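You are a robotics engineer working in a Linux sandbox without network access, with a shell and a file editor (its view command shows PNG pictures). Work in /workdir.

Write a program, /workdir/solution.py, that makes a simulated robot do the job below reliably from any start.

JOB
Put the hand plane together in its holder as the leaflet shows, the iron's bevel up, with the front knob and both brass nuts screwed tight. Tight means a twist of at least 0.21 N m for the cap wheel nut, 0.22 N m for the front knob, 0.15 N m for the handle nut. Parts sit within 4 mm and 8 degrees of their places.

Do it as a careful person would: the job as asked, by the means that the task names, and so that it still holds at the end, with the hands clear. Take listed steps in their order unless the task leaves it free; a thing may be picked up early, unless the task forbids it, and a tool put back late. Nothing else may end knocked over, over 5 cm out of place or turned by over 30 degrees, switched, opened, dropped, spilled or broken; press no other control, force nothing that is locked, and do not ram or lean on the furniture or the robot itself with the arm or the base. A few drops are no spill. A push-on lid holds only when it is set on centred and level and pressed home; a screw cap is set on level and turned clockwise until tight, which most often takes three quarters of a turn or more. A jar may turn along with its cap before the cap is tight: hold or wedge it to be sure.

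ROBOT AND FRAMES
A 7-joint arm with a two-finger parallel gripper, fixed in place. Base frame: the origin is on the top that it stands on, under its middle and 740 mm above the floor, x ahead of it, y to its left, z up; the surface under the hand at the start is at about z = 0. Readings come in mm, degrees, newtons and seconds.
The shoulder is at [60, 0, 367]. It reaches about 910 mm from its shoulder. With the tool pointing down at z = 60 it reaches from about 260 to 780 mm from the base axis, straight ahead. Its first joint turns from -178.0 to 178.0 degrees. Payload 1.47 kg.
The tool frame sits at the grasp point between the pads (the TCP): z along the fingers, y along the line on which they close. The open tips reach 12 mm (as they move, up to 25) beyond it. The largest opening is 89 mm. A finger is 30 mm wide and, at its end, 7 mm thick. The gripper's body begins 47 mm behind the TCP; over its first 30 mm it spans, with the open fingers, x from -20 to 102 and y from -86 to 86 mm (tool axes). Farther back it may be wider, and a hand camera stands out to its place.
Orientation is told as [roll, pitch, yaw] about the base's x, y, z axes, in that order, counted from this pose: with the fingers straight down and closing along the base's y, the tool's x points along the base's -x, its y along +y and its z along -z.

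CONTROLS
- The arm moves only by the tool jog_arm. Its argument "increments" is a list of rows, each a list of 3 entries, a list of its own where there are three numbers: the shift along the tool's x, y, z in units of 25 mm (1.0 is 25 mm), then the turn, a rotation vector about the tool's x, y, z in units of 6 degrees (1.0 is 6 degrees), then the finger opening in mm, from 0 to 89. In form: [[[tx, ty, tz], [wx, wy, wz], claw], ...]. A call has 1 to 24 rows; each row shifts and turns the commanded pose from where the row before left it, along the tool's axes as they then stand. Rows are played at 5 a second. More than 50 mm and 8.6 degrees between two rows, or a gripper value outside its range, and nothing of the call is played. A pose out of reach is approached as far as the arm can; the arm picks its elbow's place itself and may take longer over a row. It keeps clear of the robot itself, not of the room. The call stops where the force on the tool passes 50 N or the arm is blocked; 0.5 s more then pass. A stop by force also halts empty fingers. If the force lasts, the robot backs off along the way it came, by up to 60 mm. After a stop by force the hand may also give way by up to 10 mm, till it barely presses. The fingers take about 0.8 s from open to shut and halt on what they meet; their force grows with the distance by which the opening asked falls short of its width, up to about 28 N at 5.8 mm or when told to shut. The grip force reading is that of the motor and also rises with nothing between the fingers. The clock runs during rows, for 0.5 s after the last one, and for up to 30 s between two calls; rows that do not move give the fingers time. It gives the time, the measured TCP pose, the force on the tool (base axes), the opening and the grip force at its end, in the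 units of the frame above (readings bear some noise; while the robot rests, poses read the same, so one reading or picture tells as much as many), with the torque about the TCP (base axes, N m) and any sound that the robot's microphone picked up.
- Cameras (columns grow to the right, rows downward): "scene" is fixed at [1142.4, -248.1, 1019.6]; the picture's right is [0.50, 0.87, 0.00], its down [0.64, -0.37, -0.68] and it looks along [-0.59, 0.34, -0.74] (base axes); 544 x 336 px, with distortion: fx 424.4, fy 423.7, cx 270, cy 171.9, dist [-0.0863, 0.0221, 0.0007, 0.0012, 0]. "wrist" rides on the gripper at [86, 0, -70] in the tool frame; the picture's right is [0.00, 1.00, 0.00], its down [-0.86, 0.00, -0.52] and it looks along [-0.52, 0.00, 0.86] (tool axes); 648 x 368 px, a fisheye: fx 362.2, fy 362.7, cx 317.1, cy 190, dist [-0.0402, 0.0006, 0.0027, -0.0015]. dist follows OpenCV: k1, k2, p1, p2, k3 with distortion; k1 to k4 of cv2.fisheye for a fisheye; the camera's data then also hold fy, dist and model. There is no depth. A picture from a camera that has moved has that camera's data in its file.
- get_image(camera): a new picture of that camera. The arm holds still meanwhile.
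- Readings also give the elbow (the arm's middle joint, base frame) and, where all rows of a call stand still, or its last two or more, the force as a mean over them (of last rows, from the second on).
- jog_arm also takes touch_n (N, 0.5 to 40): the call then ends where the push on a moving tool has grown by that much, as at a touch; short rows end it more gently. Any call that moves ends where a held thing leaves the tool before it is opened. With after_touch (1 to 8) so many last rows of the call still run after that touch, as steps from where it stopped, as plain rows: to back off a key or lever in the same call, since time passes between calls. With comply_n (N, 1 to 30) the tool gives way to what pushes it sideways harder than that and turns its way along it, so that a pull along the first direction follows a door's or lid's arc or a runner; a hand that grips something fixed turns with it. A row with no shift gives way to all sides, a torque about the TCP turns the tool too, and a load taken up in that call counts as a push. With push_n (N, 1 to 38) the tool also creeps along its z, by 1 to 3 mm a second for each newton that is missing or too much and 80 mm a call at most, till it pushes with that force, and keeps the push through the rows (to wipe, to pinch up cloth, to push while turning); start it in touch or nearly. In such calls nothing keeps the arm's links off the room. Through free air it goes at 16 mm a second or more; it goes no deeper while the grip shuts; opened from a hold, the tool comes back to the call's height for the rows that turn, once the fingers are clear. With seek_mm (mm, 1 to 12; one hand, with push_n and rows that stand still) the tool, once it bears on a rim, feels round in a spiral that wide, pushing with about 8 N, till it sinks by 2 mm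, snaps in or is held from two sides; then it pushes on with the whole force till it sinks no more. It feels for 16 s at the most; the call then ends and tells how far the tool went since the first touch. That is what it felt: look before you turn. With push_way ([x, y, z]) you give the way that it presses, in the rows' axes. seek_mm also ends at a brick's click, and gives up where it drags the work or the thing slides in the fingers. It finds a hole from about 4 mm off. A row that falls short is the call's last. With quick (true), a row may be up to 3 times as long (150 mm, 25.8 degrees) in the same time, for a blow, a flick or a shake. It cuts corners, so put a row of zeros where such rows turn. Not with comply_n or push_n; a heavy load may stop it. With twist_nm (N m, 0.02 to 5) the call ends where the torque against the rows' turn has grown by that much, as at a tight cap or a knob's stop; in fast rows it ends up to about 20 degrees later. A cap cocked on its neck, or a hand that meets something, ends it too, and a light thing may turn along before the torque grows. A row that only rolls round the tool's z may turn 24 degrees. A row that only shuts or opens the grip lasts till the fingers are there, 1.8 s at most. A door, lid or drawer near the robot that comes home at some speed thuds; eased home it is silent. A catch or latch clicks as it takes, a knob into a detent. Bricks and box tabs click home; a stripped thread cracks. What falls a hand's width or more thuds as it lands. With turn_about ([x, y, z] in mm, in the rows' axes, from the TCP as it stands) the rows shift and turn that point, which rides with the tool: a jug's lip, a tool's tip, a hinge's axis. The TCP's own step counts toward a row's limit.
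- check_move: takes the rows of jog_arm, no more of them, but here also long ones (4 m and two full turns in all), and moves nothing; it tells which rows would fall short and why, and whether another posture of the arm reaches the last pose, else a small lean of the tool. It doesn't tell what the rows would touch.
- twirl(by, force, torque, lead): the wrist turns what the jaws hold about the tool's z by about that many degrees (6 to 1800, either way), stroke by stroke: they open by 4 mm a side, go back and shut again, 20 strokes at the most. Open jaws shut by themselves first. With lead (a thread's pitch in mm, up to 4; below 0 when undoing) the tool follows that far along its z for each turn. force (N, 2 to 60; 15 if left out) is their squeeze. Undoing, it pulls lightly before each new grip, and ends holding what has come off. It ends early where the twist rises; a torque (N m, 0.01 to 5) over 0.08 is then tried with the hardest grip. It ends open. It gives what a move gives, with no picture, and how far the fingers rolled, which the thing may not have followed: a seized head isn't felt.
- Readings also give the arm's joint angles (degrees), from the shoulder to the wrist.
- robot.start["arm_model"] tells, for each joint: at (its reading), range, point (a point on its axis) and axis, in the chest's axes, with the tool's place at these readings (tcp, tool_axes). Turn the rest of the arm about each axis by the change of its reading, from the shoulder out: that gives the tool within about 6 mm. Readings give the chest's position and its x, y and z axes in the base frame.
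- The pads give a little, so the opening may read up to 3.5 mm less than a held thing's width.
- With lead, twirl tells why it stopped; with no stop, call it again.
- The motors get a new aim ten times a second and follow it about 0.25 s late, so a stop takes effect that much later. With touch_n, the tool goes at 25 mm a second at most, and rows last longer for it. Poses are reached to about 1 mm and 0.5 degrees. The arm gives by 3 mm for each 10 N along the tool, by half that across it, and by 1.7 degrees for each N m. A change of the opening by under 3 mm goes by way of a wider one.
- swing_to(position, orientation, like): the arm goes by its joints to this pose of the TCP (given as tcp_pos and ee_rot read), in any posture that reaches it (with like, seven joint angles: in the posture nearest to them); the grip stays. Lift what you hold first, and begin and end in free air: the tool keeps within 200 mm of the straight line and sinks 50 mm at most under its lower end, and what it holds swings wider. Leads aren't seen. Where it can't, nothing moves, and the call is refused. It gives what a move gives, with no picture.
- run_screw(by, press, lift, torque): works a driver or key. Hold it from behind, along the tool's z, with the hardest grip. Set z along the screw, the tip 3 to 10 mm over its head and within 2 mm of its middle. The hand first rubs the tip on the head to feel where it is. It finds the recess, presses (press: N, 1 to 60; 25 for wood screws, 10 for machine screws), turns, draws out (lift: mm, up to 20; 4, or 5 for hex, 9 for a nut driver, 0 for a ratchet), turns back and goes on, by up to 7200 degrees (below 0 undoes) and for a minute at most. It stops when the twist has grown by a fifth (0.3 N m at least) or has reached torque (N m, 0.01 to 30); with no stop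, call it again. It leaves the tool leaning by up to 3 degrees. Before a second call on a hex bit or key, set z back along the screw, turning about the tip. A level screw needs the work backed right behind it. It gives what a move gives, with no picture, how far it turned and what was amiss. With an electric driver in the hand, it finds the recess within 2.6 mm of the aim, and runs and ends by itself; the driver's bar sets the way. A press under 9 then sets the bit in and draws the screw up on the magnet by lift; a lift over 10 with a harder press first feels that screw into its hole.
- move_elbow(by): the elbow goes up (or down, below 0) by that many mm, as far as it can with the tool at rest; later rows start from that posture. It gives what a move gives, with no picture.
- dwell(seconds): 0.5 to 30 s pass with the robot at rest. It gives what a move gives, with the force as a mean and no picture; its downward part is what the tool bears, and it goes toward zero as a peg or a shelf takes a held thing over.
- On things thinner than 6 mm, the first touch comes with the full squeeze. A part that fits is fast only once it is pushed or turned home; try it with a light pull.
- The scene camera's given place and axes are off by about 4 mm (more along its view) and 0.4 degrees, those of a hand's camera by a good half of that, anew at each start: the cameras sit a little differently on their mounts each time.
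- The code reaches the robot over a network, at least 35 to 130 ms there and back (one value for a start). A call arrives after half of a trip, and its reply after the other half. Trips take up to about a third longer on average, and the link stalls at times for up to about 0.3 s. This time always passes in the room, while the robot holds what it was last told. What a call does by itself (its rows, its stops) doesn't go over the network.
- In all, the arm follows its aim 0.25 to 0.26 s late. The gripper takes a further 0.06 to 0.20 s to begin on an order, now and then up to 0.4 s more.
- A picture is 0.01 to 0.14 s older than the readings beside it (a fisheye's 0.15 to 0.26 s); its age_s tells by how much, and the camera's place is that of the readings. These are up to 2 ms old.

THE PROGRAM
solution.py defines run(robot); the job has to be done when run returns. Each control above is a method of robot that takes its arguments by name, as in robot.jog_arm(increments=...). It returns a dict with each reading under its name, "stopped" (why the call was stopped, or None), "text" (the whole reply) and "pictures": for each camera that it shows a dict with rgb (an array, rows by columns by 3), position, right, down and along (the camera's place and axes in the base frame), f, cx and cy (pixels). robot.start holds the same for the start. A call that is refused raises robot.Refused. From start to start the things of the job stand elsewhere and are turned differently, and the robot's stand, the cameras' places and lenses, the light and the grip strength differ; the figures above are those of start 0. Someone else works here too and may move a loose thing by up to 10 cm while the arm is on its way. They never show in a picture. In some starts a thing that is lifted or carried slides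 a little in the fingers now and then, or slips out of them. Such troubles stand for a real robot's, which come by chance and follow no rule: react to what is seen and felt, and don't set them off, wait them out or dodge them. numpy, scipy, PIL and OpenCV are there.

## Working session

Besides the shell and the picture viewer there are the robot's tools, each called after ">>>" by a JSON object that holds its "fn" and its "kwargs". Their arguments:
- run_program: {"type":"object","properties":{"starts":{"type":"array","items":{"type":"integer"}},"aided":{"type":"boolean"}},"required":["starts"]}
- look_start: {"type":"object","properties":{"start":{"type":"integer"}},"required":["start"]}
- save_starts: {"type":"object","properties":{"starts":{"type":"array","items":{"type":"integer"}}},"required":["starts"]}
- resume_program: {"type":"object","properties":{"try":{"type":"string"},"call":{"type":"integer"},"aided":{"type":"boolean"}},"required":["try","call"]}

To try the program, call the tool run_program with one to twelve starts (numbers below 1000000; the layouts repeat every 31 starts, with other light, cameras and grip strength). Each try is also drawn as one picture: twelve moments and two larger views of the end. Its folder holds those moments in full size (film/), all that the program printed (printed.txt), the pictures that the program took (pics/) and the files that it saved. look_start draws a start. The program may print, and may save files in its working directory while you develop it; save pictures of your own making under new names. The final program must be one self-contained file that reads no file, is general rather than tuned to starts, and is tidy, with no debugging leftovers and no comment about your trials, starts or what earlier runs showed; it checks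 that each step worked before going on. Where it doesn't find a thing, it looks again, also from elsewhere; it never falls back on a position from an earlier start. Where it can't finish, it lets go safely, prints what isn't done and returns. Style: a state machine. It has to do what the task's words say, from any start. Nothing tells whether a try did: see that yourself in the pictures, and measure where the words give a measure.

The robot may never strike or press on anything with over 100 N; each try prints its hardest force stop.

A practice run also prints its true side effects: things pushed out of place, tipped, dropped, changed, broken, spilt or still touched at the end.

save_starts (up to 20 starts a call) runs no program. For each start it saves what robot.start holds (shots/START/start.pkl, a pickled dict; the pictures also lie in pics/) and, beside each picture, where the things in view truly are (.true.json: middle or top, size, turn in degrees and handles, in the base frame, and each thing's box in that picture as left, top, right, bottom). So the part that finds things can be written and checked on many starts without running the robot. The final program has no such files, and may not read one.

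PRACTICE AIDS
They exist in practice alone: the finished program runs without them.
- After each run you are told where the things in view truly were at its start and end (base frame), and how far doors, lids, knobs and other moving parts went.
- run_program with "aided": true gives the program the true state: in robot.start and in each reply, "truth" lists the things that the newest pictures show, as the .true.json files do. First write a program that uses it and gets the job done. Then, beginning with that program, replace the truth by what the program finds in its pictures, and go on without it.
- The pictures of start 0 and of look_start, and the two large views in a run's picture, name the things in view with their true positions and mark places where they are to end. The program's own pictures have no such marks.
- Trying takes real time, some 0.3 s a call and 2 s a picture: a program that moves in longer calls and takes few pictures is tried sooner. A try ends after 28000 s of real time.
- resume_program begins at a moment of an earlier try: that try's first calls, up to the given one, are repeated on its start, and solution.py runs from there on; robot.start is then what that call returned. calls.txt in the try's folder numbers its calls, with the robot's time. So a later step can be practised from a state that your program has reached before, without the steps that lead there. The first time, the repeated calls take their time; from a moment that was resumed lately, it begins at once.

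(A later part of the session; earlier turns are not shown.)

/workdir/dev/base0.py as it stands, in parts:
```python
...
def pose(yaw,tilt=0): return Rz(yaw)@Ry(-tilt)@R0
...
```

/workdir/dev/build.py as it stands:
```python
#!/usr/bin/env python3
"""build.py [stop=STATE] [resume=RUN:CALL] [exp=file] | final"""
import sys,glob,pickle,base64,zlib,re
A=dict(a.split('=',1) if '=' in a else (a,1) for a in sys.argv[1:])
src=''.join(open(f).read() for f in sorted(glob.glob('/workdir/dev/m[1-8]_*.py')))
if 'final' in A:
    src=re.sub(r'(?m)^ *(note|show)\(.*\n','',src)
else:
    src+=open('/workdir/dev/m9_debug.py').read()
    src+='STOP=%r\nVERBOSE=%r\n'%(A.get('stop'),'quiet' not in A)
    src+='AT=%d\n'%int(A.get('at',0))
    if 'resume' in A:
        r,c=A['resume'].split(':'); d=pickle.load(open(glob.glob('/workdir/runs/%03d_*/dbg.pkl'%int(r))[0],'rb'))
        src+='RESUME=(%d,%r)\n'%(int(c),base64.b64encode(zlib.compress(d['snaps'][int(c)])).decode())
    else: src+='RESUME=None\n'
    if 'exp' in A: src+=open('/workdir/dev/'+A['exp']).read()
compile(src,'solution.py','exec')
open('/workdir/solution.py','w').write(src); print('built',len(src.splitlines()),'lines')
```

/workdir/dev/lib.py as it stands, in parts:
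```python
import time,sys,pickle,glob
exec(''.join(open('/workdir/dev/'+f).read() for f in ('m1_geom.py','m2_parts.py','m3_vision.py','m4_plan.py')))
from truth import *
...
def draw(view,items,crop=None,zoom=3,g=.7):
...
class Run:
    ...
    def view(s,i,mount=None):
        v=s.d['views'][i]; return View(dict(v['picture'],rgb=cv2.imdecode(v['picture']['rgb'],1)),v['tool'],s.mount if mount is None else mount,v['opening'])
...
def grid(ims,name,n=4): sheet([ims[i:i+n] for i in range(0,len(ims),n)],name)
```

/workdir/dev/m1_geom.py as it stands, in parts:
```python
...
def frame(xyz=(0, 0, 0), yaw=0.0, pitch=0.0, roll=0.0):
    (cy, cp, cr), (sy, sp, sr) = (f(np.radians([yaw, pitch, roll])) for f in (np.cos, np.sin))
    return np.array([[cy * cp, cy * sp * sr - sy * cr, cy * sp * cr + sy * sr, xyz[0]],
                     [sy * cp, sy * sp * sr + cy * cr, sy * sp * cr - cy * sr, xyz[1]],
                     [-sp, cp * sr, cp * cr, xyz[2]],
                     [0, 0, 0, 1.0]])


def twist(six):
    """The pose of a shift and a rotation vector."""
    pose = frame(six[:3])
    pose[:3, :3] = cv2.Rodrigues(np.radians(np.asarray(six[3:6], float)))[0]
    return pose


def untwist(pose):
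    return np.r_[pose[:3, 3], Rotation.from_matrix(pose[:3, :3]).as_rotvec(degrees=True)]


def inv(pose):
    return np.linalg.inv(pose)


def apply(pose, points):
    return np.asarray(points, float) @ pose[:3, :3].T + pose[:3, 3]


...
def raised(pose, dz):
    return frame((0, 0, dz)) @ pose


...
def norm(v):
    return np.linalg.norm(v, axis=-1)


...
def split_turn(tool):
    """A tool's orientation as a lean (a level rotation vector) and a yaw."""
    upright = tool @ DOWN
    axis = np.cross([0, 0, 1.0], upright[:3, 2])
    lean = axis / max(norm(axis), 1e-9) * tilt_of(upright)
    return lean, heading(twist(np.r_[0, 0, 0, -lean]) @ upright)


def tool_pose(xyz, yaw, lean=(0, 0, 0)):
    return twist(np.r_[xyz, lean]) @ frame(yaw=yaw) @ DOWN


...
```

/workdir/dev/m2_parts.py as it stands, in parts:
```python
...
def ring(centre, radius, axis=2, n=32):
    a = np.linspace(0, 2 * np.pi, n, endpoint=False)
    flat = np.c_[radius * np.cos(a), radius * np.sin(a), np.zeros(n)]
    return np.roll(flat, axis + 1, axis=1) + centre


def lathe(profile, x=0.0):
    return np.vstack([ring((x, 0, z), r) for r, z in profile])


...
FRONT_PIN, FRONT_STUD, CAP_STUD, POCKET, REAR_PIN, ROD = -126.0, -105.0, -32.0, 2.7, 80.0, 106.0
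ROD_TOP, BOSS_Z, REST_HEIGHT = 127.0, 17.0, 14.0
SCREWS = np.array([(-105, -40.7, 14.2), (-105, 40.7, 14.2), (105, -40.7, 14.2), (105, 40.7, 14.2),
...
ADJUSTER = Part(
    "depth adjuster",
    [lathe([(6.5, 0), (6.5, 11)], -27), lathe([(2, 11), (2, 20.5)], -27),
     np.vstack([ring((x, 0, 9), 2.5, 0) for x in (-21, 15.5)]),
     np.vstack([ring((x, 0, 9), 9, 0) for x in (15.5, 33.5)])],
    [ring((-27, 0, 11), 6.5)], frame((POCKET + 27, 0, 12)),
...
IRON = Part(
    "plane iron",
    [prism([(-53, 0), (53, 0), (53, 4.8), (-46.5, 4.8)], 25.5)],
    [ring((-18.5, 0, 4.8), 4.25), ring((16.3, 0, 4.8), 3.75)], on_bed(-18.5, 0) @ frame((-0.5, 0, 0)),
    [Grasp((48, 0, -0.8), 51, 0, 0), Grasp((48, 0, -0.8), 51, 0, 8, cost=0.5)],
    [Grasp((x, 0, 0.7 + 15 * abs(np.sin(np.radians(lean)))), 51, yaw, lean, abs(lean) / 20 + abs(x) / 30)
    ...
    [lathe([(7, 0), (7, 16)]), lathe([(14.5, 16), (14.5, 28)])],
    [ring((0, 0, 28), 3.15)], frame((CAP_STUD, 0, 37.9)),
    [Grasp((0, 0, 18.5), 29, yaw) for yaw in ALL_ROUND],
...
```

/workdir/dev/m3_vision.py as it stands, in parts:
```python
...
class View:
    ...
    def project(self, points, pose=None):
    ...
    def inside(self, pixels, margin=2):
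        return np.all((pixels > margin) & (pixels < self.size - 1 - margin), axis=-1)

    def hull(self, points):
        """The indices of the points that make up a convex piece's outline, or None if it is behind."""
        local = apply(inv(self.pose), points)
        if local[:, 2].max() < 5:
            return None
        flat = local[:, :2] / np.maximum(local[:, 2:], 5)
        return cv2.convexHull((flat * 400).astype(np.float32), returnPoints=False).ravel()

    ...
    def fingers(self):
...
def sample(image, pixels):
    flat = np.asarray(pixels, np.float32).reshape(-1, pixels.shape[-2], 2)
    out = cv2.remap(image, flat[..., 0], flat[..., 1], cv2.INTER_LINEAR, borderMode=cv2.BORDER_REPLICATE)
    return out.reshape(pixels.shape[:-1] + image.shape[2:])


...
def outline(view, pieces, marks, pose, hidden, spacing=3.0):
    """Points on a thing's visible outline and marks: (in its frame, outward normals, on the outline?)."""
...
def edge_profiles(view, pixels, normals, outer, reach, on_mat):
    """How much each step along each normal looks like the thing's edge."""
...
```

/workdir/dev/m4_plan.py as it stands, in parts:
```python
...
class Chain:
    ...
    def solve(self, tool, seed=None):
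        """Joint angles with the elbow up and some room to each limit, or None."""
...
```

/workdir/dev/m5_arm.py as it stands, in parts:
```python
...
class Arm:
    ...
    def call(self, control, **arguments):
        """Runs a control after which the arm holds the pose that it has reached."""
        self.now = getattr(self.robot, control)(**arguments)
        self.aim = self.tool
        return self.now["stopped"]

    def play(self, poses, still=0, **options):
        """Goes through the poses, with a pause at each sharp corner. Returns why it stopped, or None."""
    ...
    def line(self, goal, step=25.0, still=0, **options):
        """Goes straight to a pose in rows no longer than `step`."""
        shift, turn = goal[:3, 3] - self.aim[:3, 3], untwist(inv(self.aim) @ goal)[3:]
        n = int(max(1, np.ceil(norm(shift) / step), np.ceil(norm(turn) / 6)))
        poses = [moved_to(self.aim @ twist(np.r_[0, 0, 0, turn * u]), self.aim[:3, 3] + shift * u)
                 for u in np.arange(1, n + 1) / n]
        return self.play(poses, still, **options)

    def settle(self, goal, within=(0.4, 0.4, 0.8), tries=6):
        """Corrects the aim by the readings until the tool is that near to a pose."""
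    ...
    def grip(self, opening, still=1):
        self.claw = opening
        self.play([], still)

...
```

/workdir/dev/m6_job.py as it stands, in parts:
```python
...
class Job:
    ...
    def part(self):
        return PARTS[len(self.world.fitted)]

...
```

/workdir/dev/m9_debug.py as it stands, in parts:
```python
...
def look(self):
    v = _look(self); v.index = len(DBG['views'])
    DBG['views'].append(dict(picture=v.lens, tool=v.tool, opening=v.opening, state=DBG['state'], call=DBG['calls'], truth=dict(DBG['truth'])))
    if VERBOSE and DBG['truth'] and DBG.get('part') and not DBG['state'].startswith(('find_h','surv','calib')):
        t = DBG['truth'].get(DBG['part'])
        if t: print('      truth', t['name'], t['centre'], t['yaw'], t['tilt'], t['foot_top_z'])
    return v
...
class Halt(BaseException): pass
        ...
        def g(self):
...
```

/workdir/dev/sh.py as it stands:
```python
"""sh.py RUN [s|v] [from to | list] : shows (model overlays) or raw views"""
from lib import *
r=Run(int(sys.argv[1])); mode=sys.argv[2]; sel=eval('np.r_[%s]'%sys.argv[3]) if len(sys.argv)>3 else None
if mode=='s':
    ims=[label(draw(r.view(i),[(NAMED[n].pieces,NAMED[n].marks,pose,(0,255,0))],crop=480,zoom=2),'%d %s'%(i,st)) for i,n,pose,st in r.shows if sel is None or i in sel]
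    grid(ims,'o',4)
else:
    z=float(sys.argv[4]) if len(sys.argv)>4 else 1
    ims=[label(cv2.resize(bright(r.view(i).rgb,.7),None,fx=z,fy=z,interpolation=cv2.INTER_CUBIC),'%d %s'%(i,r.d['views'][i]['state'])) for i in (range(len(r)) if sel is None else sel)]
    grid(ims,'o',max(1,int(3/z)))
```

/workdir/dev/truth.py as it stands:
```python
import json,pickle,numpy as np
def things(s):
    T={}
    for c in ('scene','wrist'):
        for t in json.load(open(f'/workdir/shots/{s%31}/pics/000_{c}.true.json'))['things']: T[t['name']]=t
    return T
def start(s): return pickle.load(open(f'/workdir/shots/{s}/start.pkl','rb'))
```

```bash
cd /workdir; cat runs/016_start2/printed.txt | cut -c1-330
```

```text
[149 t=0 v0] release cap wheel nut
      truth cap wheel nut [368.0, 350.0, 53.0] 83.0 0 [39.0, 67.0]
[152 t=378 v1] approach mouth lever
      truth mouth lever [446.0, 69.0, 10.0] -120.0 0 [0.0, 20.0]
   sightings 0.93 [445.57  67.93] -119 0.66 [447.49  71.35] 60
   relocated mouth lever [445.57  67.93] -119.68 0.92
      truth mouth lever [446.0, 69.0, 10.0] -120.0 0 [0.0, 20.0]
   sightings 0.91 [445.27  68.33] -119 0.60 [448.34  73.74] 60
   relocated mouth lever [445.28  68.34] -119.82 0.87
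[157 t=386 v3] pick mouth lever
   gripped 21.90 27.40 [ 0.08 -0.19 -0.07] [0.2, 0.0, 0.8] [-0.1  -0.13  0.31  0.    0.2  -0.22]
   lifted 21.90 [-0.12, 0.36, -0.46] [0.03, 0.01, 0.0]
      truth mouth lever [444.0, 69.0, 80.0] -120.0 0 [70.0, 90.0]
   in hand [ 0.16 -0.1  -0.63 -0.01 -0.28 -0.04] 0.67
[165 t=396 v4] carry mouth lever
      truth mouth lever [285.0, 350.0, 62.0] -1.0 0 [51.0, 72.0]
   in hand [ 0.07 -0.15 -0.67  0.01 -0.53 -0.  ] 0.75
[167 t=401 v5] insert mouth lever
   settled [-0.03 -0.16 20.55] [-0.27 -0.07 -0.45]
    #176 stopped stopped in row 12: the force on the tool changed by as much as was asked; the commanded po
   down stopped in row 12: the force on the tool changed by as much as was asked; the commanded pose now lies on the row's line, as far along as the tool got [-0.2  -0.46  1.12] [ 0.1   1.97 -0.18]
      truth mouth lever [284.0, 349.0, 28.0] 0.0 0 [18.0, 38.0]
   in hand [ 0.04 -0.18 -0.66  0.   -0.6   0.01] 0.68
[178 t=413 v6] release mouth lever
      truth mouth lever [283.0, 350.0, 28.0] 0.0 0 [18.0, 38.0]
[181 t=416 v7] approach front knob
      truth front knob [462.0, 136.0, 27.0] -85.0 0 [0.0, 53.0]
   sightings 0.92 [460.72 136.09] 0
   relocated front knob [460.63 136.07] 0.00 0.88
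      truth front knob [462.0, 136.0, 27.0] -85.0 0 [0.0, 53.0]
   sightings 0.82 [461.37 135.99] 0
   relocated front knob [461.37 135.99] 0.00 0.67
[185 t=421 v9] pick front knob
   gripped 37.60 28.00 [ 0.13  0.08 -0.06] [0.0, 0.3, 0.9] [ 0.53  0.19 -0.2  -0.1   0.2   0.1 ]
   lifted 37.60 [-0.04, 0.11, 0.06] [-0.02, -0.05, 0.0]
      truth front knob [460.0, 137.0, 98.0] -84.0 0 [71.0, 124.0]
   in hand [ 0.39 -0.01  0.68  0.03  0.66 -0.  ] 0.81
[194 t=431 v10] carry front knob
      truth front knob [293.0, 350.0, 76.0] -174.0 0 [50.0, 103.0]
   in hand [ 0.53 -0.02  0.49 -0.02  0.23 -0.  ] 0.82
[196 t=436 v11] insert front knob
   settled [-0.33 -0.6  17.2 ] [ 0.02 -0.05 -0.11]
    #205 stopped stopped in row 7: the force on the tool changed by as much as was asked; the commanded pos
   down stopped in row 7: the force on the tool changed by as much as was asked; the commanded pose now lies on the row's line, as far along as the tool got [-0.34  0.1   6.8 ] [-0.1   0.13  0.37]
      truth front knob [295.0, 350.0, 53.0] -174.0 0 [27.0, 80.0]
   in hand [ 0.31  0.11  0.61  0.08  0.5  -0.01] 0.80
[207 t=447 v12] tighten front knob
    #208 twirl {'by': 1800, 'force': 15, 'torque': 0.308, 'lead': 1.0} t: 507.7 | tcp_pos: [293.9, 348.5, 75.8] | ee_rot: [0.5, 1.0, 39.9] | mean force: [-0.11, -0.1, 0.02] | moment: [-0.03, -0.03, 0.0] | gripper_width: 55.2 | fingers rolled: 950.0 | strokes: 6
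   height 6.40
    #210 twirl {'by': 1800, 'force': 15, 'torque': 0.308, 'lead': 1.0} t: 569.4 | tcp_pos: [294.3, 348.7, 75.1] | ee_rot: [0.4, 0.1, 39.5] | mean force: [0.1, -0.01, -0.07] | moment: [0.03, 0.01, -0.01] | gripper_width: 55.2 | fingers rolled: 900.0 | strokes: 6
   height 5.70
    #212 twirl {'by': 1800, 'force': 15, 'torque': 0.308, 'lead': 1.0} t: 605.7 | tcp_pos: [295.2, 348.8, 74.4] | ee_rot: [0.3, -0.2, 121.2] | mean force: [0.06, -0.06, -0.13] | moment: [-0.02, -0.01, 0.04] | gripper_width: 55.2 | fingers rolled: 311.0 | strokes: 4 | stopped: the twist at the wrist rose to the torque asked for
   height 5.00
[212 t=606 v12] release front knob
      truth front knob [295.0, 349.0, 47.0] 165.0 0 [21.0, 74.0]
[215 t=609 v13] approach plane handle
      truth plane handle [644.0, 134.0, 50.0] -71.0 0 [0.0, 100.0]
   sightings 0.74 [644.09 134.07] -71 0.64 [645.48 129.12] 107
   relocated plane handle [644.09 134.13] -71.73 0.61
      truth plane handle [644.0, 134.0, 50.0] -71.0 0 [0.0, 100.0]
   sightings 0.71 [643.8  134.63] -71 0.63 [645.21 129.9 ] 108
   relocated plane handle [643.69 134.83] -71.41 0.54
[219 t=616 v15] pick plane handle
   gripped 24.10 27.80 [-0.17  0.18 -0.04] [1.1, 0.0, 1.1] [-0.7  -0.37 -0.09 -0.1  -0.4  -0.31]
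   lifted 24.10 [-0.05, -0.25, -0.34] [-0.02, -0.02, 0.02]
      truth plane handle [643.0, 134.0, 120.0] -71.0 0 [70.0, 170.0]
   in hand [-0.07  0.05  0.01  0.14  0.22 -0.08] 0.46
[232 t=630 v16] carry plane handle
      truth plane handle [508.0, 350.0, 192.0] 0.0 0 [142.0, 242.0]
   in hand [ 0.09 -0.07 -0.04  0.11  0.18  0.02] 0.41
[234 t=634 v17] insert plane handle
   settled [  1.03  -0.16 113.7 ] [ 0.27  0.03 -0.65]
    #244 stopped stopped in row 19: the force on the tool changed by as much as was asked; the commanded po
   down stopped in row 19: the force on the tool changed by as much as was asked; the commanded pose now lies on the row's line, as far along as the tool got [-0.45 -0.22 31.29] [-4.44 -0.56  0.02]
      truth plane handle [507.0, 350.0, 98.0] 0.0 0 [48.0, 148.0]
   in hand [-0.5   0.19  0.51  0.16  0.08 -0.02] 0.62
[246 t=653 v18] release plane handle
      truth plane handle [505.0, 350.0, 68.0] 2.0 0 [18.0, 118.0]
[249 t=657 v19] approach handle nut
      truth handle nut [634.0, 349.0, 8.0] 156.0 0 [0.0, 15.0]
   sightings 0.73 [635.46 348.93] 0 0.22 [958.34 364.45] 0
   relocated handle nut [635.45 348.93] 0.00 0.75
      truth handle nut [634.0, 349.0, 8.0] 156.0 0 [0.0, 15.0]
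   sightings 0.74 [634.31 348.87] 0
   relocated handle nut [634.27 348.85] 0.00 0.49
[253 t=660 v21] pick handle nut
   gripped 20.60 28.10 [-0.2  -0.36 -0.23] [-0.4, -0.5, 0.6] [ 0.61 -0.29 -0.05  0.4  -0.2   0.  ]
   lifted 20.60 [-0.07, 0.06, -0.01] [0.02, 0.01, 0.0]
      truth handle nut [635.0, 350.0, 76.0] 156.0 0 [68.0, 83.0]
   in hand [-0.    0.04 -0.01 -0.02 -0.25  0.  ] 0.45
[266 t=674 v22] carry handle nut
      truth handle nut [507.0, 349.0, 153.0] -84.0 0 [145.0, 160.0]
   in hand [-0.28  0.01 -0.14  0.   -0.11 -0.  ] 0.37
[269 t=684 v23] insert handle nut
   settled [-0.09 -0.3  12.7 ] [ 0.26  0.08 -0.21]
    #276 stopped stopped in row 5: the force on the tool changed by as much as was asked; the commanded pos
   down stopped in row 5: the force on the tool changed by as much as was asked; the commanded pose now lies on the row's line, as far along as the tool got [-0.14 -0.2   6.6 ] [ 0.99  1.15 -0.34]
      truth handle nut [506.0, 350.0, 131.0] -84.0 0 [124.0, 139.0]
   in hand [ 0.17 -0.02  0.07  0.   -0.1   0.  ] 0.44
[278 t=693 v24] tighten handle nut
    #279 twirl {'by': 1800, 'force': 15, 'torque': 0.21, 'lead': 1.0} t: 761.1 | tcp_pos: [505.8, 350.1, 149.9] | ee_rot: [0.0, -0.5, 29.0] | mean force: [-0.23, -0.03, 0.2] | moment: [0.02, -0.02, 0.0] | gripper_width: 31.6 | fingers rolled: 1140.0 | strokes: 7
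   height 4.20
    #281 twirl {'by': 1800, 'force': 15, 'torque': 0.21, 'lead': 1.0} t: 837.1 | tcp_pos: [506.1, 350.1, 148.0] | ee_rot: [0.0, -0.7, 127.5] | mean force: [0.02, -0.28, -0.06] | moment: [0.01, 0.03, -0.02] | gripper_width: 31.6 | fingers rolled: 1038.0 | strokes: 8 | stopped: the twist at the wrist rose to the torque asked for
   height 2.30
[281 t=837 v24] release handle nut
      truth handle nut [506.0, 350.0, 125.0] -95.0 0 [118.0, 133.0]
END calls 284 t 840.2 pictures 25 cpu 6
```

View /workdir/runs/016_start2/film.png

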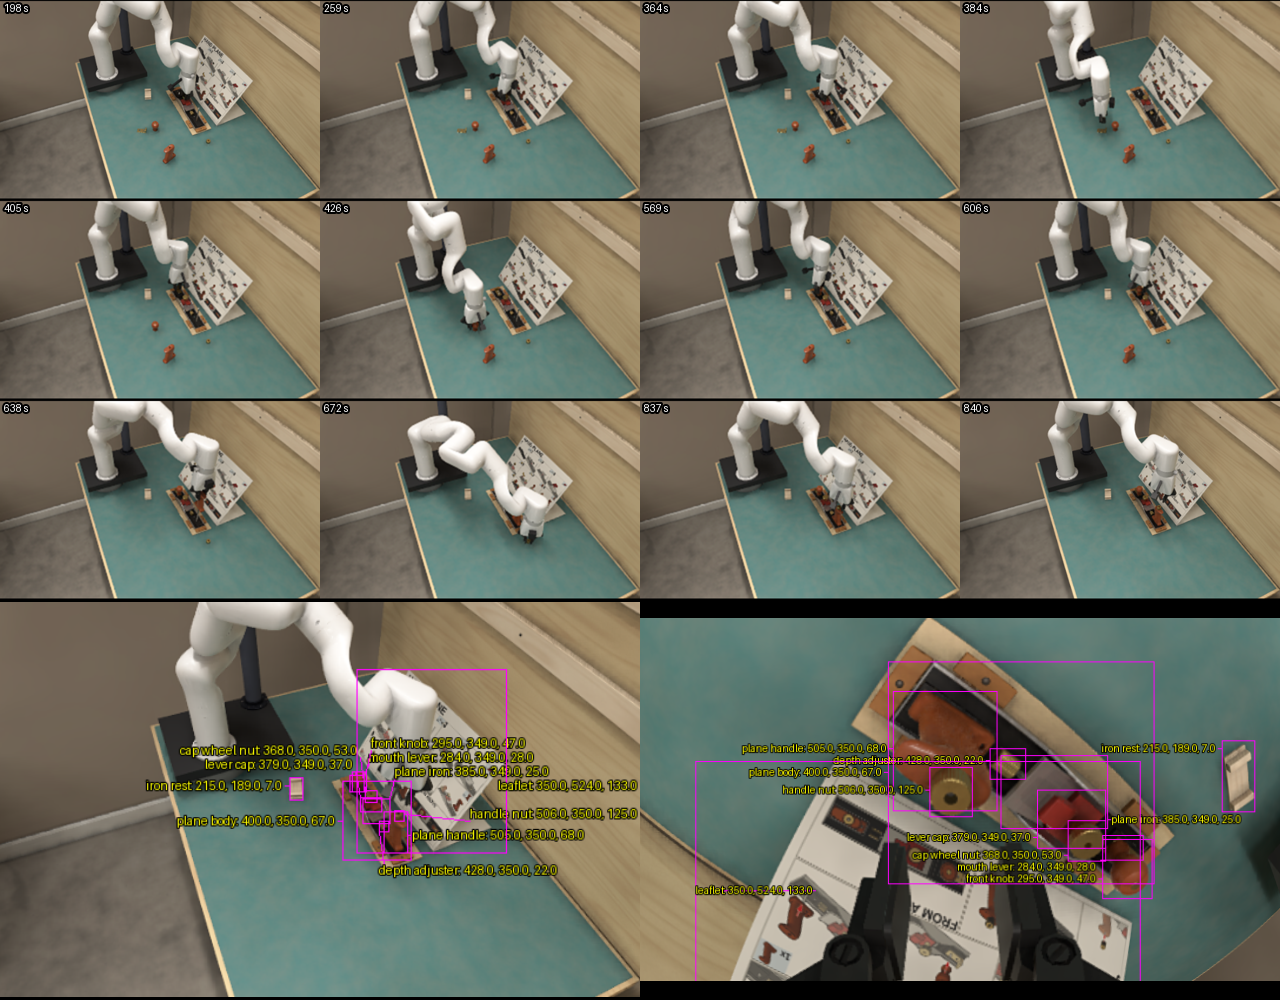

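```bash
cd /workdir/dev; cp -r /workdir/dev /workdir/dev_v1; python3 sh.py 16 s 1:3,4:9,10,11,13:25
```

```text
(2898, 1932, 3)
```

View /workdir/pics/o.png

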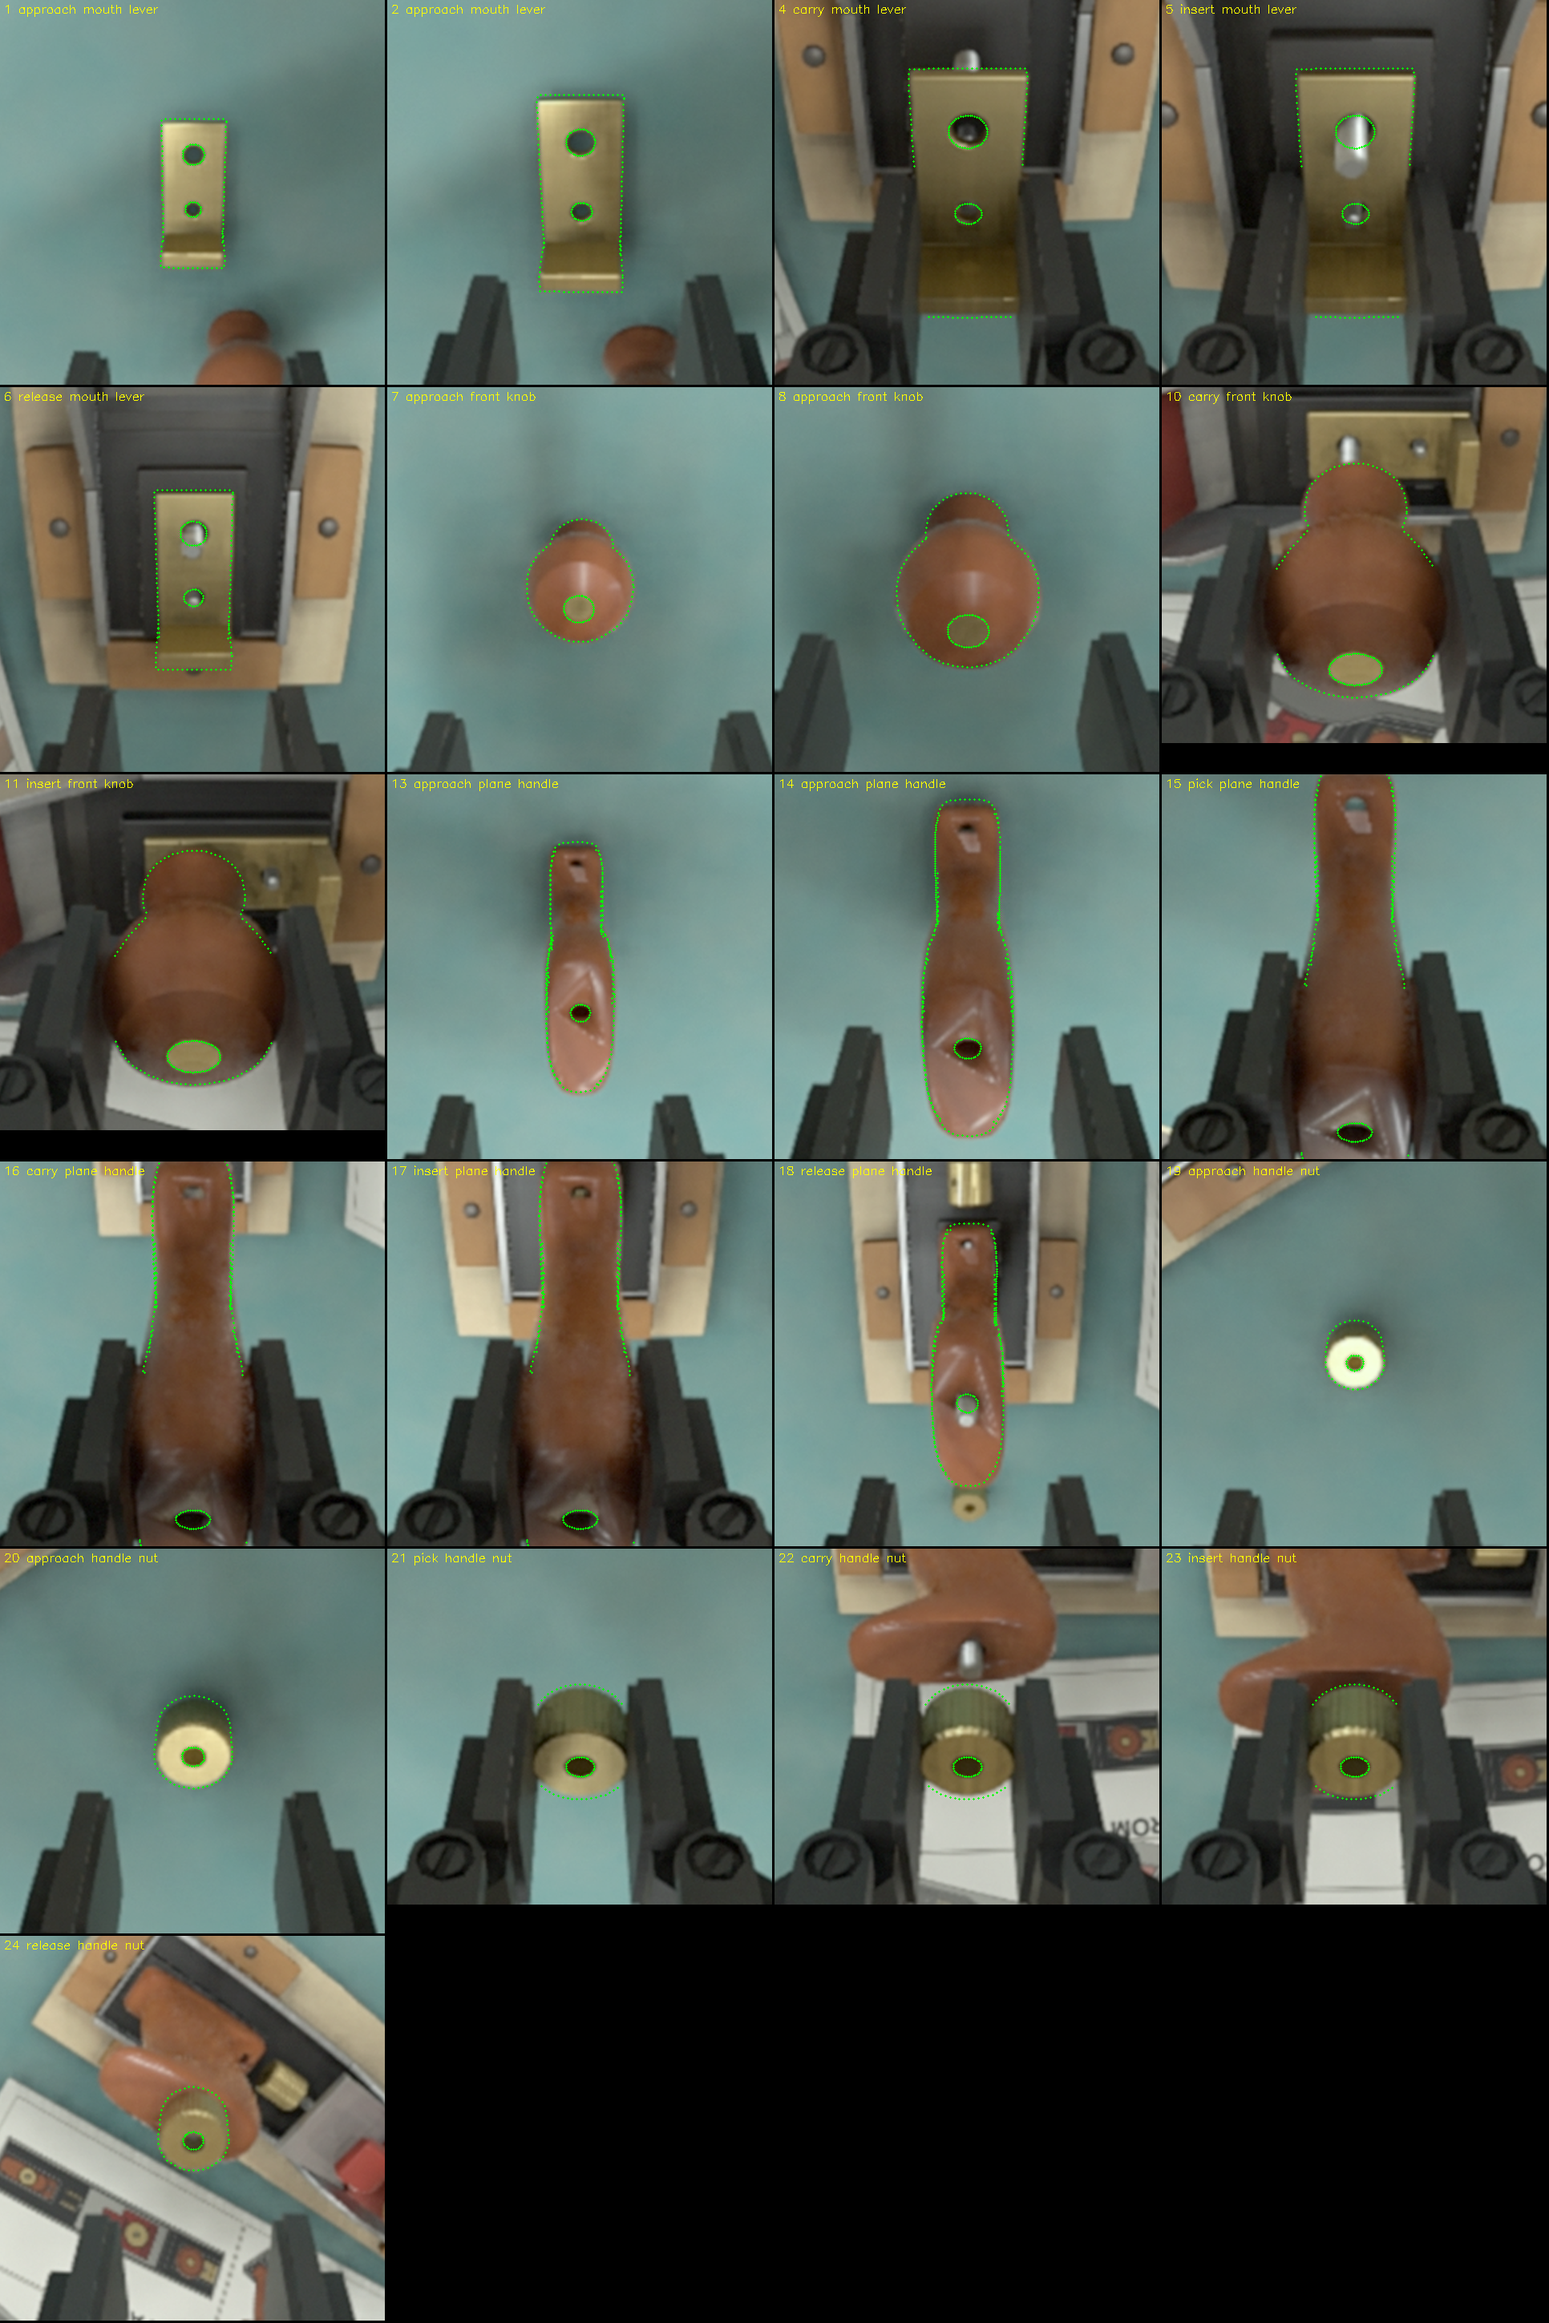

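```bash
cd /workdir/dev; cat > x1.py <<'EOF'
def EXPERIMENT(job):
    arm=job.arm; arm.claw=arm.width; arm.aim=arm.tool
    arm.line(raised(arm.tool,-1.5),still=1)
    def mz():
        m=[]
        for _ in range(4): arm.play([],1); m.append(arm.now['moment'][2])
        return np.mean(m)
    arm.grip(0,2); print(arm.width,arm.now['grip_force'],mz())
    for i in range(30):
        arm.play([arm.aim@frame(yaw=1.0 if i<14 else 3)],1)
        print(i,'%.1f'%split_turn(arm.tool)[1],'%.3f'%mz(),arm.now['mean force'] if 'mean force' in arm.now else '',arm.width)
        if i%5==4: arm.look()
    arm.grip(35,2); arm.look()
EOF
./build.py exp=x1.py resume=16:281
```

```text
built 1286 lines
```

>>> {"fn": "resume_program", "kwargs": {"try": "016_start2", "call": 281, "aided": true}}

```text
start 2: the program ran to its end; ended at 964 s after 164 calls; force stops 0; side effects: none; picture: runs/017_start2/film.png
truly, at the start (base frame, mm): depth adjuster middle [387.0, 263.0, 10.0], turned -154.0 degrees; plane iron middle [214.0, 189.0, 16.0], turned -19.0 degrees; lever cap middle [94.0, 346.0, 10.0], turned -14.0 degrees; mouth lever middle [446.0, 69.0, 10.0], turned -120.0 degrees; plane handle middle [644.0, 134.0, 50.0], turned -71.0 degrees; cap wheel nut middle [349.0, 176.0, 14.0], turned 85.0 degrees; front knob middle [462.0, 136.0, 27.0], turned -85.0 degrees; handle nut middle [634.0, 349.0, 8.0], turned 156.0 degrees; iron rest middle [215.0, 189.0, 7.0], turned -19.0 degrees; plane body middle [400.0, 350.0, 67.0], turned 0.0 degrees; leaflet middle [350.0, 524.0, 133.0], turned 3.0 degrees
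truly, at the end (base frame, mm): depth adjuster middle [428.0, 350.0, 22.0], turned 1.0 degrees; plane iron middle [386.0, 349.0, 26.0], turned 0.0 degrees; lever cap middle [379.0, 349.0, 37.0], turned 0.0 degrees; mouth lever middle [284.0, 349.0, 28.0], turned 0.0 degrees; plane handle middle [505.0, 350.0, 68.0], turned 2.0 degrees; cap wheel nut middle [368.0, 349.0, 53.0], turned 84.0 degrees; front knob middle [295.0, 349.0, 47.0], turned 165.0 degrees; handle nut middle [506.0, 350.0, 125.0], turned -101.0 degrees; plane body middle [400.0, 349.0, 67.0], turned 0.0 degrees; leaflet middle [350.0, 524.0, 133.0], turned 3.0 degrees; iron rest middle [215.0, 189.0, 7.0], turned -19.0 degrees
20.9 28.2 -0.0175
0 127.2 0.058 [2.1, 2.34, -0.3] 20.9
1 126.1 0.053 [-2.97, 0.58, 0.55] 20.9
2 125.1 0.040 [0.28, -0.28, 0.25] 20.9
3 123.9 0.045 [-0.71, -0.49, 2.58] 20.9
4 122.9 0.075 [-1.63, -1.99, 4.04] 20.9
      truth handle nut [506.0, 350.0, 125.0] -96.0 0 [118.0, 133.0]
5 121.8 0.088 [-1.86, -2.46, 1.32] 20.9
6 120.9 0.095 [-0.61, 0.19, 0.36] 20.9
7 120.0 0.048 [1.66, 2.54, -0.3] 20.9
8 119.0 0.068 [-0.69, 0.07, 3.29] 20.9
9 118.0 0.073 [3.0, -0.27, 0.03] 20.9
      truth handle nut [506.0, 350.0, 125.0] -97.0 0 [118.0, 133.0]
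10 117.0 0.073 [3.63, 0.0, -0.01] 20.9
11 116.1 0.080 [0.04, 0.11, 0.46] 20.9
12 115.2 0.030 [0.12, -0.14, 0.52] 20.9
13 113.9 0.005 [0.78, 0.19, -4.45] 20.9
14 111.1 0.052 [-0.12, 0.78, -1.23] 20.9
      truth handle nut [506.0, 350.0, 125.0] -98.0 0 [118.0, 133.0]
15 108.0 0.042 [1.4, 2.9, 1.71] 20.9
16 105.1 0.092 [0.35, -1.64, 0.75] 20.9
17 102.4 0.092 [-0.52, -0.47, 2.91] 20.9
18 99.0 0.100 [-3.81, -2.2, 4.36] 20.9
19 95.9 0.053 [-3.21, -1.32, 2.17] 20.9
      truth handle nut [506.0, 350.0, 125.0] -100.0 0 [118.0, 133.0]
20 93.0 0.060 [-3.41, -0.47, 3.22] 20.9
21 90.0 0.020 [1.71, 2.18, 0.2] 20.9
22 87.0 0.010 [-0.76, -2.01, 0.19] 20.9
23 83.9 -0.040 [0.12, 1.53, 0.66] 20.9
24 81.0 0.033 [0.12, -0.19, 0.48] 20.9
      truth handle nut [506.0, 350.0, 125.0] -100.0 0 [118.0, 133.0]
25 78.1 0.080 [0.11, 0.25, 0.27] 20.9
26 75.1 0.128 [-1.54, -2.0, 0.59] 20.9
27 72.0 0.062 [0.83, 1.04, 0.02] 20.9
28 69.1 0.022 [0.01, -1.09, 0.2] 20.9
29 66.1 0.018 [0.68, 0.96, 0.32] 20.9
      truth handle nut [506.0, 350.0, 125.0] -101.0 0 [118.0, 133.0]
      truth handle nut [506.0, 350.0, 125.0] -101.0 0 [118.0, 133.0]
END calls 445 t 963.8 pictures 7 cpu 1
```

```bash
cd /workdir/dev; cat > x1.py <<'EOF'
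def EXPERIMENT(job):
    arm=job.arm; arm.claw=arm.width; arm.aim=arm.tool
    arm.line(raised(arm.tool,-1.5),still=1)
    for tq in (0.15,0.21,0.21,0.25,0.3,0.35,0.4,0.5,0.7):
        arm.call('twirl',by=120,force=15,torque=tq,lead=0.05)
        arm.look()
        arm.claw=arm.width
        arm.settle(tool_pose((*job.goal[:2,3],job.goal[2,3]+1),split_turn(arm.tool)[1]))
EOF
./build.py exp=x1.py resume=16:281
```

```text
built 1281 lines
```

>>> {"fn": "resume_program", "kwargs": {"try": "016_start2", "call": 281, "aided": true}}

```text
start 2: the program ran to its end; ended at 1027 s after 53 calls; force stops 0; side effects: none; picture: runs/018_start2/film.png
truly, at the start (base frame, mm): depth adjuster middle [387.0, 263.0, 10.0], turned -154.0 degrees; plane iron middle [214.0, 189.0, 16.0], turned -19.0 degrees; lever cap middle [94.0, 346.0, 10.0], turned -14.0 degrees; mouth lever middle [446.0, 69.0, 10.0], turned -120.0 degrees; plane handle middle [644.0, 134.0, 50.0], turned -71.0 degrees; cap wheel nut middle [349.0, 176.0, 14.0], turned 85.0 degrees; front knob middle [462.0, 136.0, 27.0], turned -85.0 degrees; handle nut middle [634.0, 349.0, 8.0], turned 156.0 degrees; iron rest middle [215.0, 189.0, 7.0], turned -19.0 degrees; plane body middle [400.0, 350.0, 67.0], turned 0.0 degrees; leaflet middle [350.0, 524.0, 133.0], turned 3.0 degrees
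truly, at the end (base frame, mm): depth adjuster middle [428.0, 350.0, 22.0], turned 1.0 degrees; plane iron middle [385.0, 349.0, 26.0], turned 0.0 degrees; lever cap middle [379.0, 349.0, 37.0], turned 0.0 degrees; mouth lever middle [283.0, 349.0, 28.0], turned 0.0 degrees; plane handle middle [505.0, 350.0, 68.0], turned 2.0 degrees; cap wheel nut middle [368.0, 349.0, 53.0], turned 84.0 degrees; front knob middle [295.0, 349.0, 47.0], turned 165.0 degrees; handle nut middle [506.0, 350.0, 125.0], turned -103.0 degrees; plane body middle [400.0, 349.0, 67.0], turned 0.0 degrees; leaflet middle [350.0, 524.0, 133.0], turned 3.0 degrees; iron rest middle [215.0, 189.0, 7.0], turned -19.0 degrees
rque asked for
      truth handle nut [506.0, 350.0, 125.0] -96.0 0 [118.0, 133.0]
    #297 twirl {'by': 120, 'force': 15, 'torque': 0.21, 'lead': 0.05} t: 881.8 | tcp_pos: [506.0, 348.8, 145.6] | ee_rot: [0.1, -0.1, 103.6] | mean force: [0.1, -0.04, 0.08] | moment: [-0.01, -0.02, 0.0] | gripper_width: 31.4 | fingers rolled: 17.0 | strokes: 2 | stopped: the twist at the wrist rose to the torque asked for
      truth handle nut [506.0, 350.0, 125.0] -97.0 0 [118.0, 133.0]
    #305 twirl {'by': 120, 'force': 15, 'torque': 0.25, 'lead': 0.05} t: 903.7 | tcp_pos: [505.9, 350.0, 147.1] | ee_rot: [0.0, 0.3, 43.9] | mean force: [0.02, -0.03, -0.04] | moment: [0.01, -0.03, 0.01] | gripper_width: 32.2 | fingers rolled: 120.0 | strokes: 2
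      truth handle nut [506.0, 350.0, 125.0] -99.0 0 [118.0, 133.0]
    #313 twirl {'by': 120, 'force': 15, 'torque': 0.3, 'lead': 0.05} t: 931.0 | tcp_pos: [506.2, 349.8, 146.8] | ee_rot: [0.1, -0.5, 44.3] | mean force: [0.01, 0.13, 0.15] | moment: [-0.02, -0.02, 0.0] | gripper_width: 32.2 | fingers rolled: 120.0 | strokes: 2
      truth handle nut [506.0, 350.0, 125.0] -100.0 0 [118.0, 133.0]
    #320 twirl {'by': 120, 'force': 15, 'torque': 0.35, 'lead': 0.05} t: 957.4 | tcp_pos: [505.9, 349.9, 145.9] | ee_rot: [0.0, -0.2, 44.4] | mean force: [-0.07, -0.27, 0.19] | moment: [0.0, 0.01, -0.01] | gripper_width: 32.2 | fingers rolled: 120.0 | strokes: 2
      truth handle nut [506.0, 350.0, 125.0] -101.0 0 [118.0, 133.0]
    #327 twirl {'by': 120, 'force': 15, 'torque': 0.4, 'lead': 0.05} t: 984.3 | tcp_pos: [506.2, 349.9, 146.8] | ee_rot: [0.0, -0.1, 45.1] | mean force: [-0.03, 0.03, -0.19] | moment: [0.0, 0.03, 0.0] | gripper_width: 32.2 | fingers rolled: 120.0 | strokes: 2
      truth handle nut [506.0, 350.0, 125.0] -102.0 0 [118.0, 133.0]
    #330 twirl {'by': 120, 'force': 15, 'torque': 0.5, 'lead': 0.05} t: 1005.6 | tcp_pos: [506.0, 349.6, 147.1] | ee_rot: [0.1, 0.0, 44.9] | mean force: [-0.04, -0.24, 0.07] | moment: [0.02, 0.01, 0.01] | gripper_width: 32.2 | fingers rolled: 120.0 | strokes: 2
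      truth handle nut [506.0, 350.0, 125.0] -103.0 0 [118.0, 133.0]
    #332 twirl {'by': 120, 'force': 15, 'torque': 0.7, 'lead': 0.05} t: 1025.8 | tcp_pos: [506.5, 350.2, 147.8] | ee_rot: [0.1, -0.2, 45.6] | mean force: [-0.05, 0.04, 0.03] | moment: [0.01, 0.02, 0.02] | gripper_width: 32.2 | fingers rolled: 120.0 | strokes: 2
      truth handle nut [506.0, 350.0, 125.0] -103.0 0 [118.0, 133.0]
END calls 334 t 1026.8 pictures 9 cpu 1
```

```bash
cd /workdir; cat runs/018_start2/printed.txt | sed 's/tcp_pos.*gripper_width//' | cut -c1-330
```

```text
    #283 twirl {'by': 120, 'force': 15, 'torque': 0.15, 'lead': 0.05} t: 849.0 | : 31.4 | fingers rolled: 1.0 | strokes: 2 | stopped: the twist at the wrist rose to the torque asked for
      truth handle nut [506.0, 350.0, 125.0] -96.0 0 [118.0, 133.0]
    #291 twirl {'by': 120, 'force': 15, 'torque': 0.21, 'lead': 0.05} t: 865.8 | : 31.4 | fingers rolled: 2.0 | strokes: 2 | stopped: the twist at the wrist rose to the torque asked for
      truth handle nut [506.0, 350.0, 125.0] -96.0 0 [118.0, 133.0]
    #297 twirl {'by': 120, 'force': 15, 'torque': 0.21, 'lead': 0.05} t: 881.8 | : 31.4 | fingers rolled: 17.0 | strokes: 2 | stopped: the twist at the wrist rose to the torque asked for
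      truth handle nut [506.0, 350.0, 125.0] -97.0 0 [118.0, 133.0]
    #305 twirl {'by': 120, 'force': 15, 'torque': 0.25, 'lead': 0.05} t: 903.7 | : 32.2 | fingers rolled: 120.0 | strokes: 2
      truth handle nut [506.0, 350.0, 125.0] -99.0 0 [118.0, 133.0]
    #313 twirl {'by': 120, 'force': 15, 'torque': 0.3, 'lead': 0.05} t: 931.0 | : 32.2 | fingers rolled: 120.0 | strokes: 2
      truth handle nut [506.0, 350.0, 125.0] -100.0 0 [118.0, 133.0]
    #320 twirl {'by': 120, 'force': 15, 'torque': 0.35, 'lead': 0.05} t: 957.4 | : 32.2 | fingers rolled: 120.0 | strokes: 2
      truth handle nut [506.0, 350.0, 125.0] -101.0 0 [118.0, 133.0]
    #327 twirl {'by': 120, 'force': 15, 'torque': 0.4, 'lead': 0.05} t: 984.3 | : 32.2 | fingers rolled: 120.0 | strokes: 2
      truth handle nut [506.0, 350.0, 125.0] -102.0 0 [118.0, 133.0]
    #330 twirl {'by': 120, 'force': 15, 'torque': 0.5, 'lead': 0.05} t: 1005.6 | : 32.2 | fingers rolled: 120.0 | strokes: 2
      truth handle nut [506.0, 350.0, 125.0] -103.0 0 [118.0, 133.0]
    #332 twirl {'by': 120, 'force': 15, 'torque': 0.7, 'lead': 0.05} t: 1025.8 | : 32.2 | fingers rolled: 120.0 | strokes: 2
      truth handle nut [506.0, 350.0, 125.0] -103.0 0 [118.0, 133.0]
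END calls 334 t 1026.8 pictures 9 cpu 1
```

```bash
cd /workdir/dev
cat > shape.py <<'EOF'
"""parametric shape fit: groups = [(views, pose, spread)]"""
from lib import *
from scipy.spatial import cKDTree
def shape_fit(model,p0,sp,groups,reaches=(3,2,2,1.5),on_mat=False):
    p=np.array(p0,float); sp=np.array(sp,float); poses=[g[1] for g in groups]
    for reach in reaches:
        pieces,marks=model(p); rows=[]
        N=len(p)+6*len(groups); H=np.zeros((N,N)); b=np.zeros(N); sh=[]
        for gi,(views,_,spread) in enumerate(groups):
            for v in views:
                hid=v.fingers(); P,n,o=outline(v,pieces,marks,poses[gi],hid,spacing=2)
                if len(P)<8: continue
                px=v.project(apply(poses[gi],P)); steps,st=edge_profiles(v,px,n,o,reach,on_mat)
                pk=(st*np.exp(-.5*(steps/reach)**2)).argmax(1).clip(1,len(steps)-2); a,bb,c=(st[np.arange(len(pk)),pk+d] for d in(-1,0,1))
                off=steps[pk]+.25*np.clip((c-a)/np.maximum(2*bb-a-c,1e-6),-2,2); w=np.clip(bb/.05,0,1)*(bb>=.95*np.maximum(a,c))
                # express P as affine mix of its nearest vertices
                V=np.vstack(list(pieces)+list(marks)); idx=[];lam=[]
                base=0; segs=[]
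                for pc in list(pieces)+list(marks):
                    od=v.hull(apply(poses[gi],pc)); segs+= [(base+i,base+j) for i,j in zip(od,np.roll(od,-1))]; base+=len(pc)
                segs=np.array(segs); A=V[segs[:,0]]; D=V[segs[:,1]]-A
                t=np.clip(np.einsum('psk,sk->ps',P[:,None]-A,D)/np.maximum((D*D).sum(1),1e-9),0,1); dist=norm(P[:,None]-A-t[...,None]*D); k=dist.argmin(1); t=t[np.arange(len(P)),k][:,None]
                J=np.zeros((len(P),N))
                for i in range(len(p)):
                    q=p.copy(); q[i]+=.05; m=model(q); dV=np.vstack(list(m[0])+list(m[1]))-V
                    J[:,i]=((v.project(apply(poses[gi],P+dV[segs[k,0]]*(1-t)+dV[segs[k,1]]*t))-px)*n).sum(1)/.05
                for i in range(6):
                    J[:,len(p)+6*gi+i]=((v.project(apply(poses[gi]@twist(np.eye(6)[i]*.05),P))-px)*n).sum(1)/.05
                W=(w/(1+(off/(reach/2))**2))**2/4; H+=J.T@(W[:,None]*J); b+=J.T@(W*off); sh.append(np.mean((np.abs(off)<1)&(w>.4)))
        pull=np.r_[1/sp**2,np.concatenate([1/np.maximum(g[2],1e-3)**2 for g in groups])]
        x0=np.r_[p-p0,np.concatenate([untwist(inv(g[1])@q) for g,q in zip(groups,poses)])]
        d=np.linalg.solve(H+np.diag(pull),b-pull*x0); p=p+d[:len(p)]
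        poses=[q@twist(d[len(p)+6*i:len(p)+6*i+6]) for i,q in enumerate(poses)]
    print('params',p,'share %.2f'%np.mean(sh)); print('   sd ',np.sqrt(np.diag(np.linalg.inv(H+np.diag(pull))))[:len(p)])
    return p,poses
EOF
python3 - <<'EOF'
s=open('m2_parts.py').read()
s=s.replace("ROD_TOP, BOSS_Z, REST_HEIGHT = 127.0, 17.0, 14.0","ROD_TOP, BOSS_Z, REST_HEIGHT = 127.0, 18.0, 14.0")
s=s.replace("frame((CAP_STUD, 0, 37.9))","frame((CAP_STUD, 0, 38.7))")
open('m2_parts.py','w').write(s)
EOF
cat > fit1.py <<'EOF'
from shape import *
def groups_for(part,runs,extra=True):
    G=[]
    for n in runs:
        r=Run(n); T=things(r.start)[part.name]; pose=frame((*T['centre'][:2],14 if part is IRON else 0),0 if part.round else T['yaw'])
        src=[r]
        vs=[]
        for i,v in enumerate(r.d['views']):
            if v['state'].startswith(('calib','surv')) or v['state']=='approach '+part.name:
                t=v['truth'].get(part.name)
                if t and norm(np.array(t['centre'])-T['centre'])>1: continue
                V=r.view(i); px=V.project(apply(pose,part.cloud))
                if V.inside(px).mean()>.7 and norm(V.pose[:3,3]-pose[:3,3])<330 and sample(V.fingers(),px).mean()<.2: vs.append(V)
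        if vs:
            G.append((vs,pose,np.array([.35,.35,0,0,0,0 if part.round else .35])))
    return G
def adj(p):
    hx,hr,hz,pz,b0,b1,br,sr=p
    return [lathe([(hr,0),(hr,hz)],hx),lathe([(2,hz),(2,pz)],hx),np.vstack([ring((x,0,9),sr,0) for x in (-21,b0)]),np.vstack([ring((x,0,9),br,0) for x in (b0,b1)])],[ring((hx,0,hz),hr)]
if __name__=='__main__':
    G=groups_for(ADJUSTER,[10,11]); print([len(g[0]) for g in G])
    p,poses=shape_fit(adj,[-27,6.5,11,20.5,15.5,33.5,9,2.5],[2,.5,1,.5,2,2,.2,.5],G)
    print([untwist(inv(g[1])@q) for g,q in zip(G,poses)])
    grid([draw(v,[(*adj(p),q,(0,255,0))],crop=460,zoom=4) for g,q in zip(G,poses) for v in g[0]],'o')
EOF
python3 fit1.py
```

```text
[5, 2]
params [-26.32   6.67  10.97  20.47  15.13  32.96   8.91   2.48] share 0.74
   sd  [0.27 0.07 0.27 0.49 0.35 0.33 0.09 0.08]
[array([ 0.13, -0.08, -0.  ,  0.  ,  0.  ,  0.07]), array([-0.14,  0.1 , -0.  , -0.  ,  0.  ,  0.14])]
(926, 1852, 3)
```

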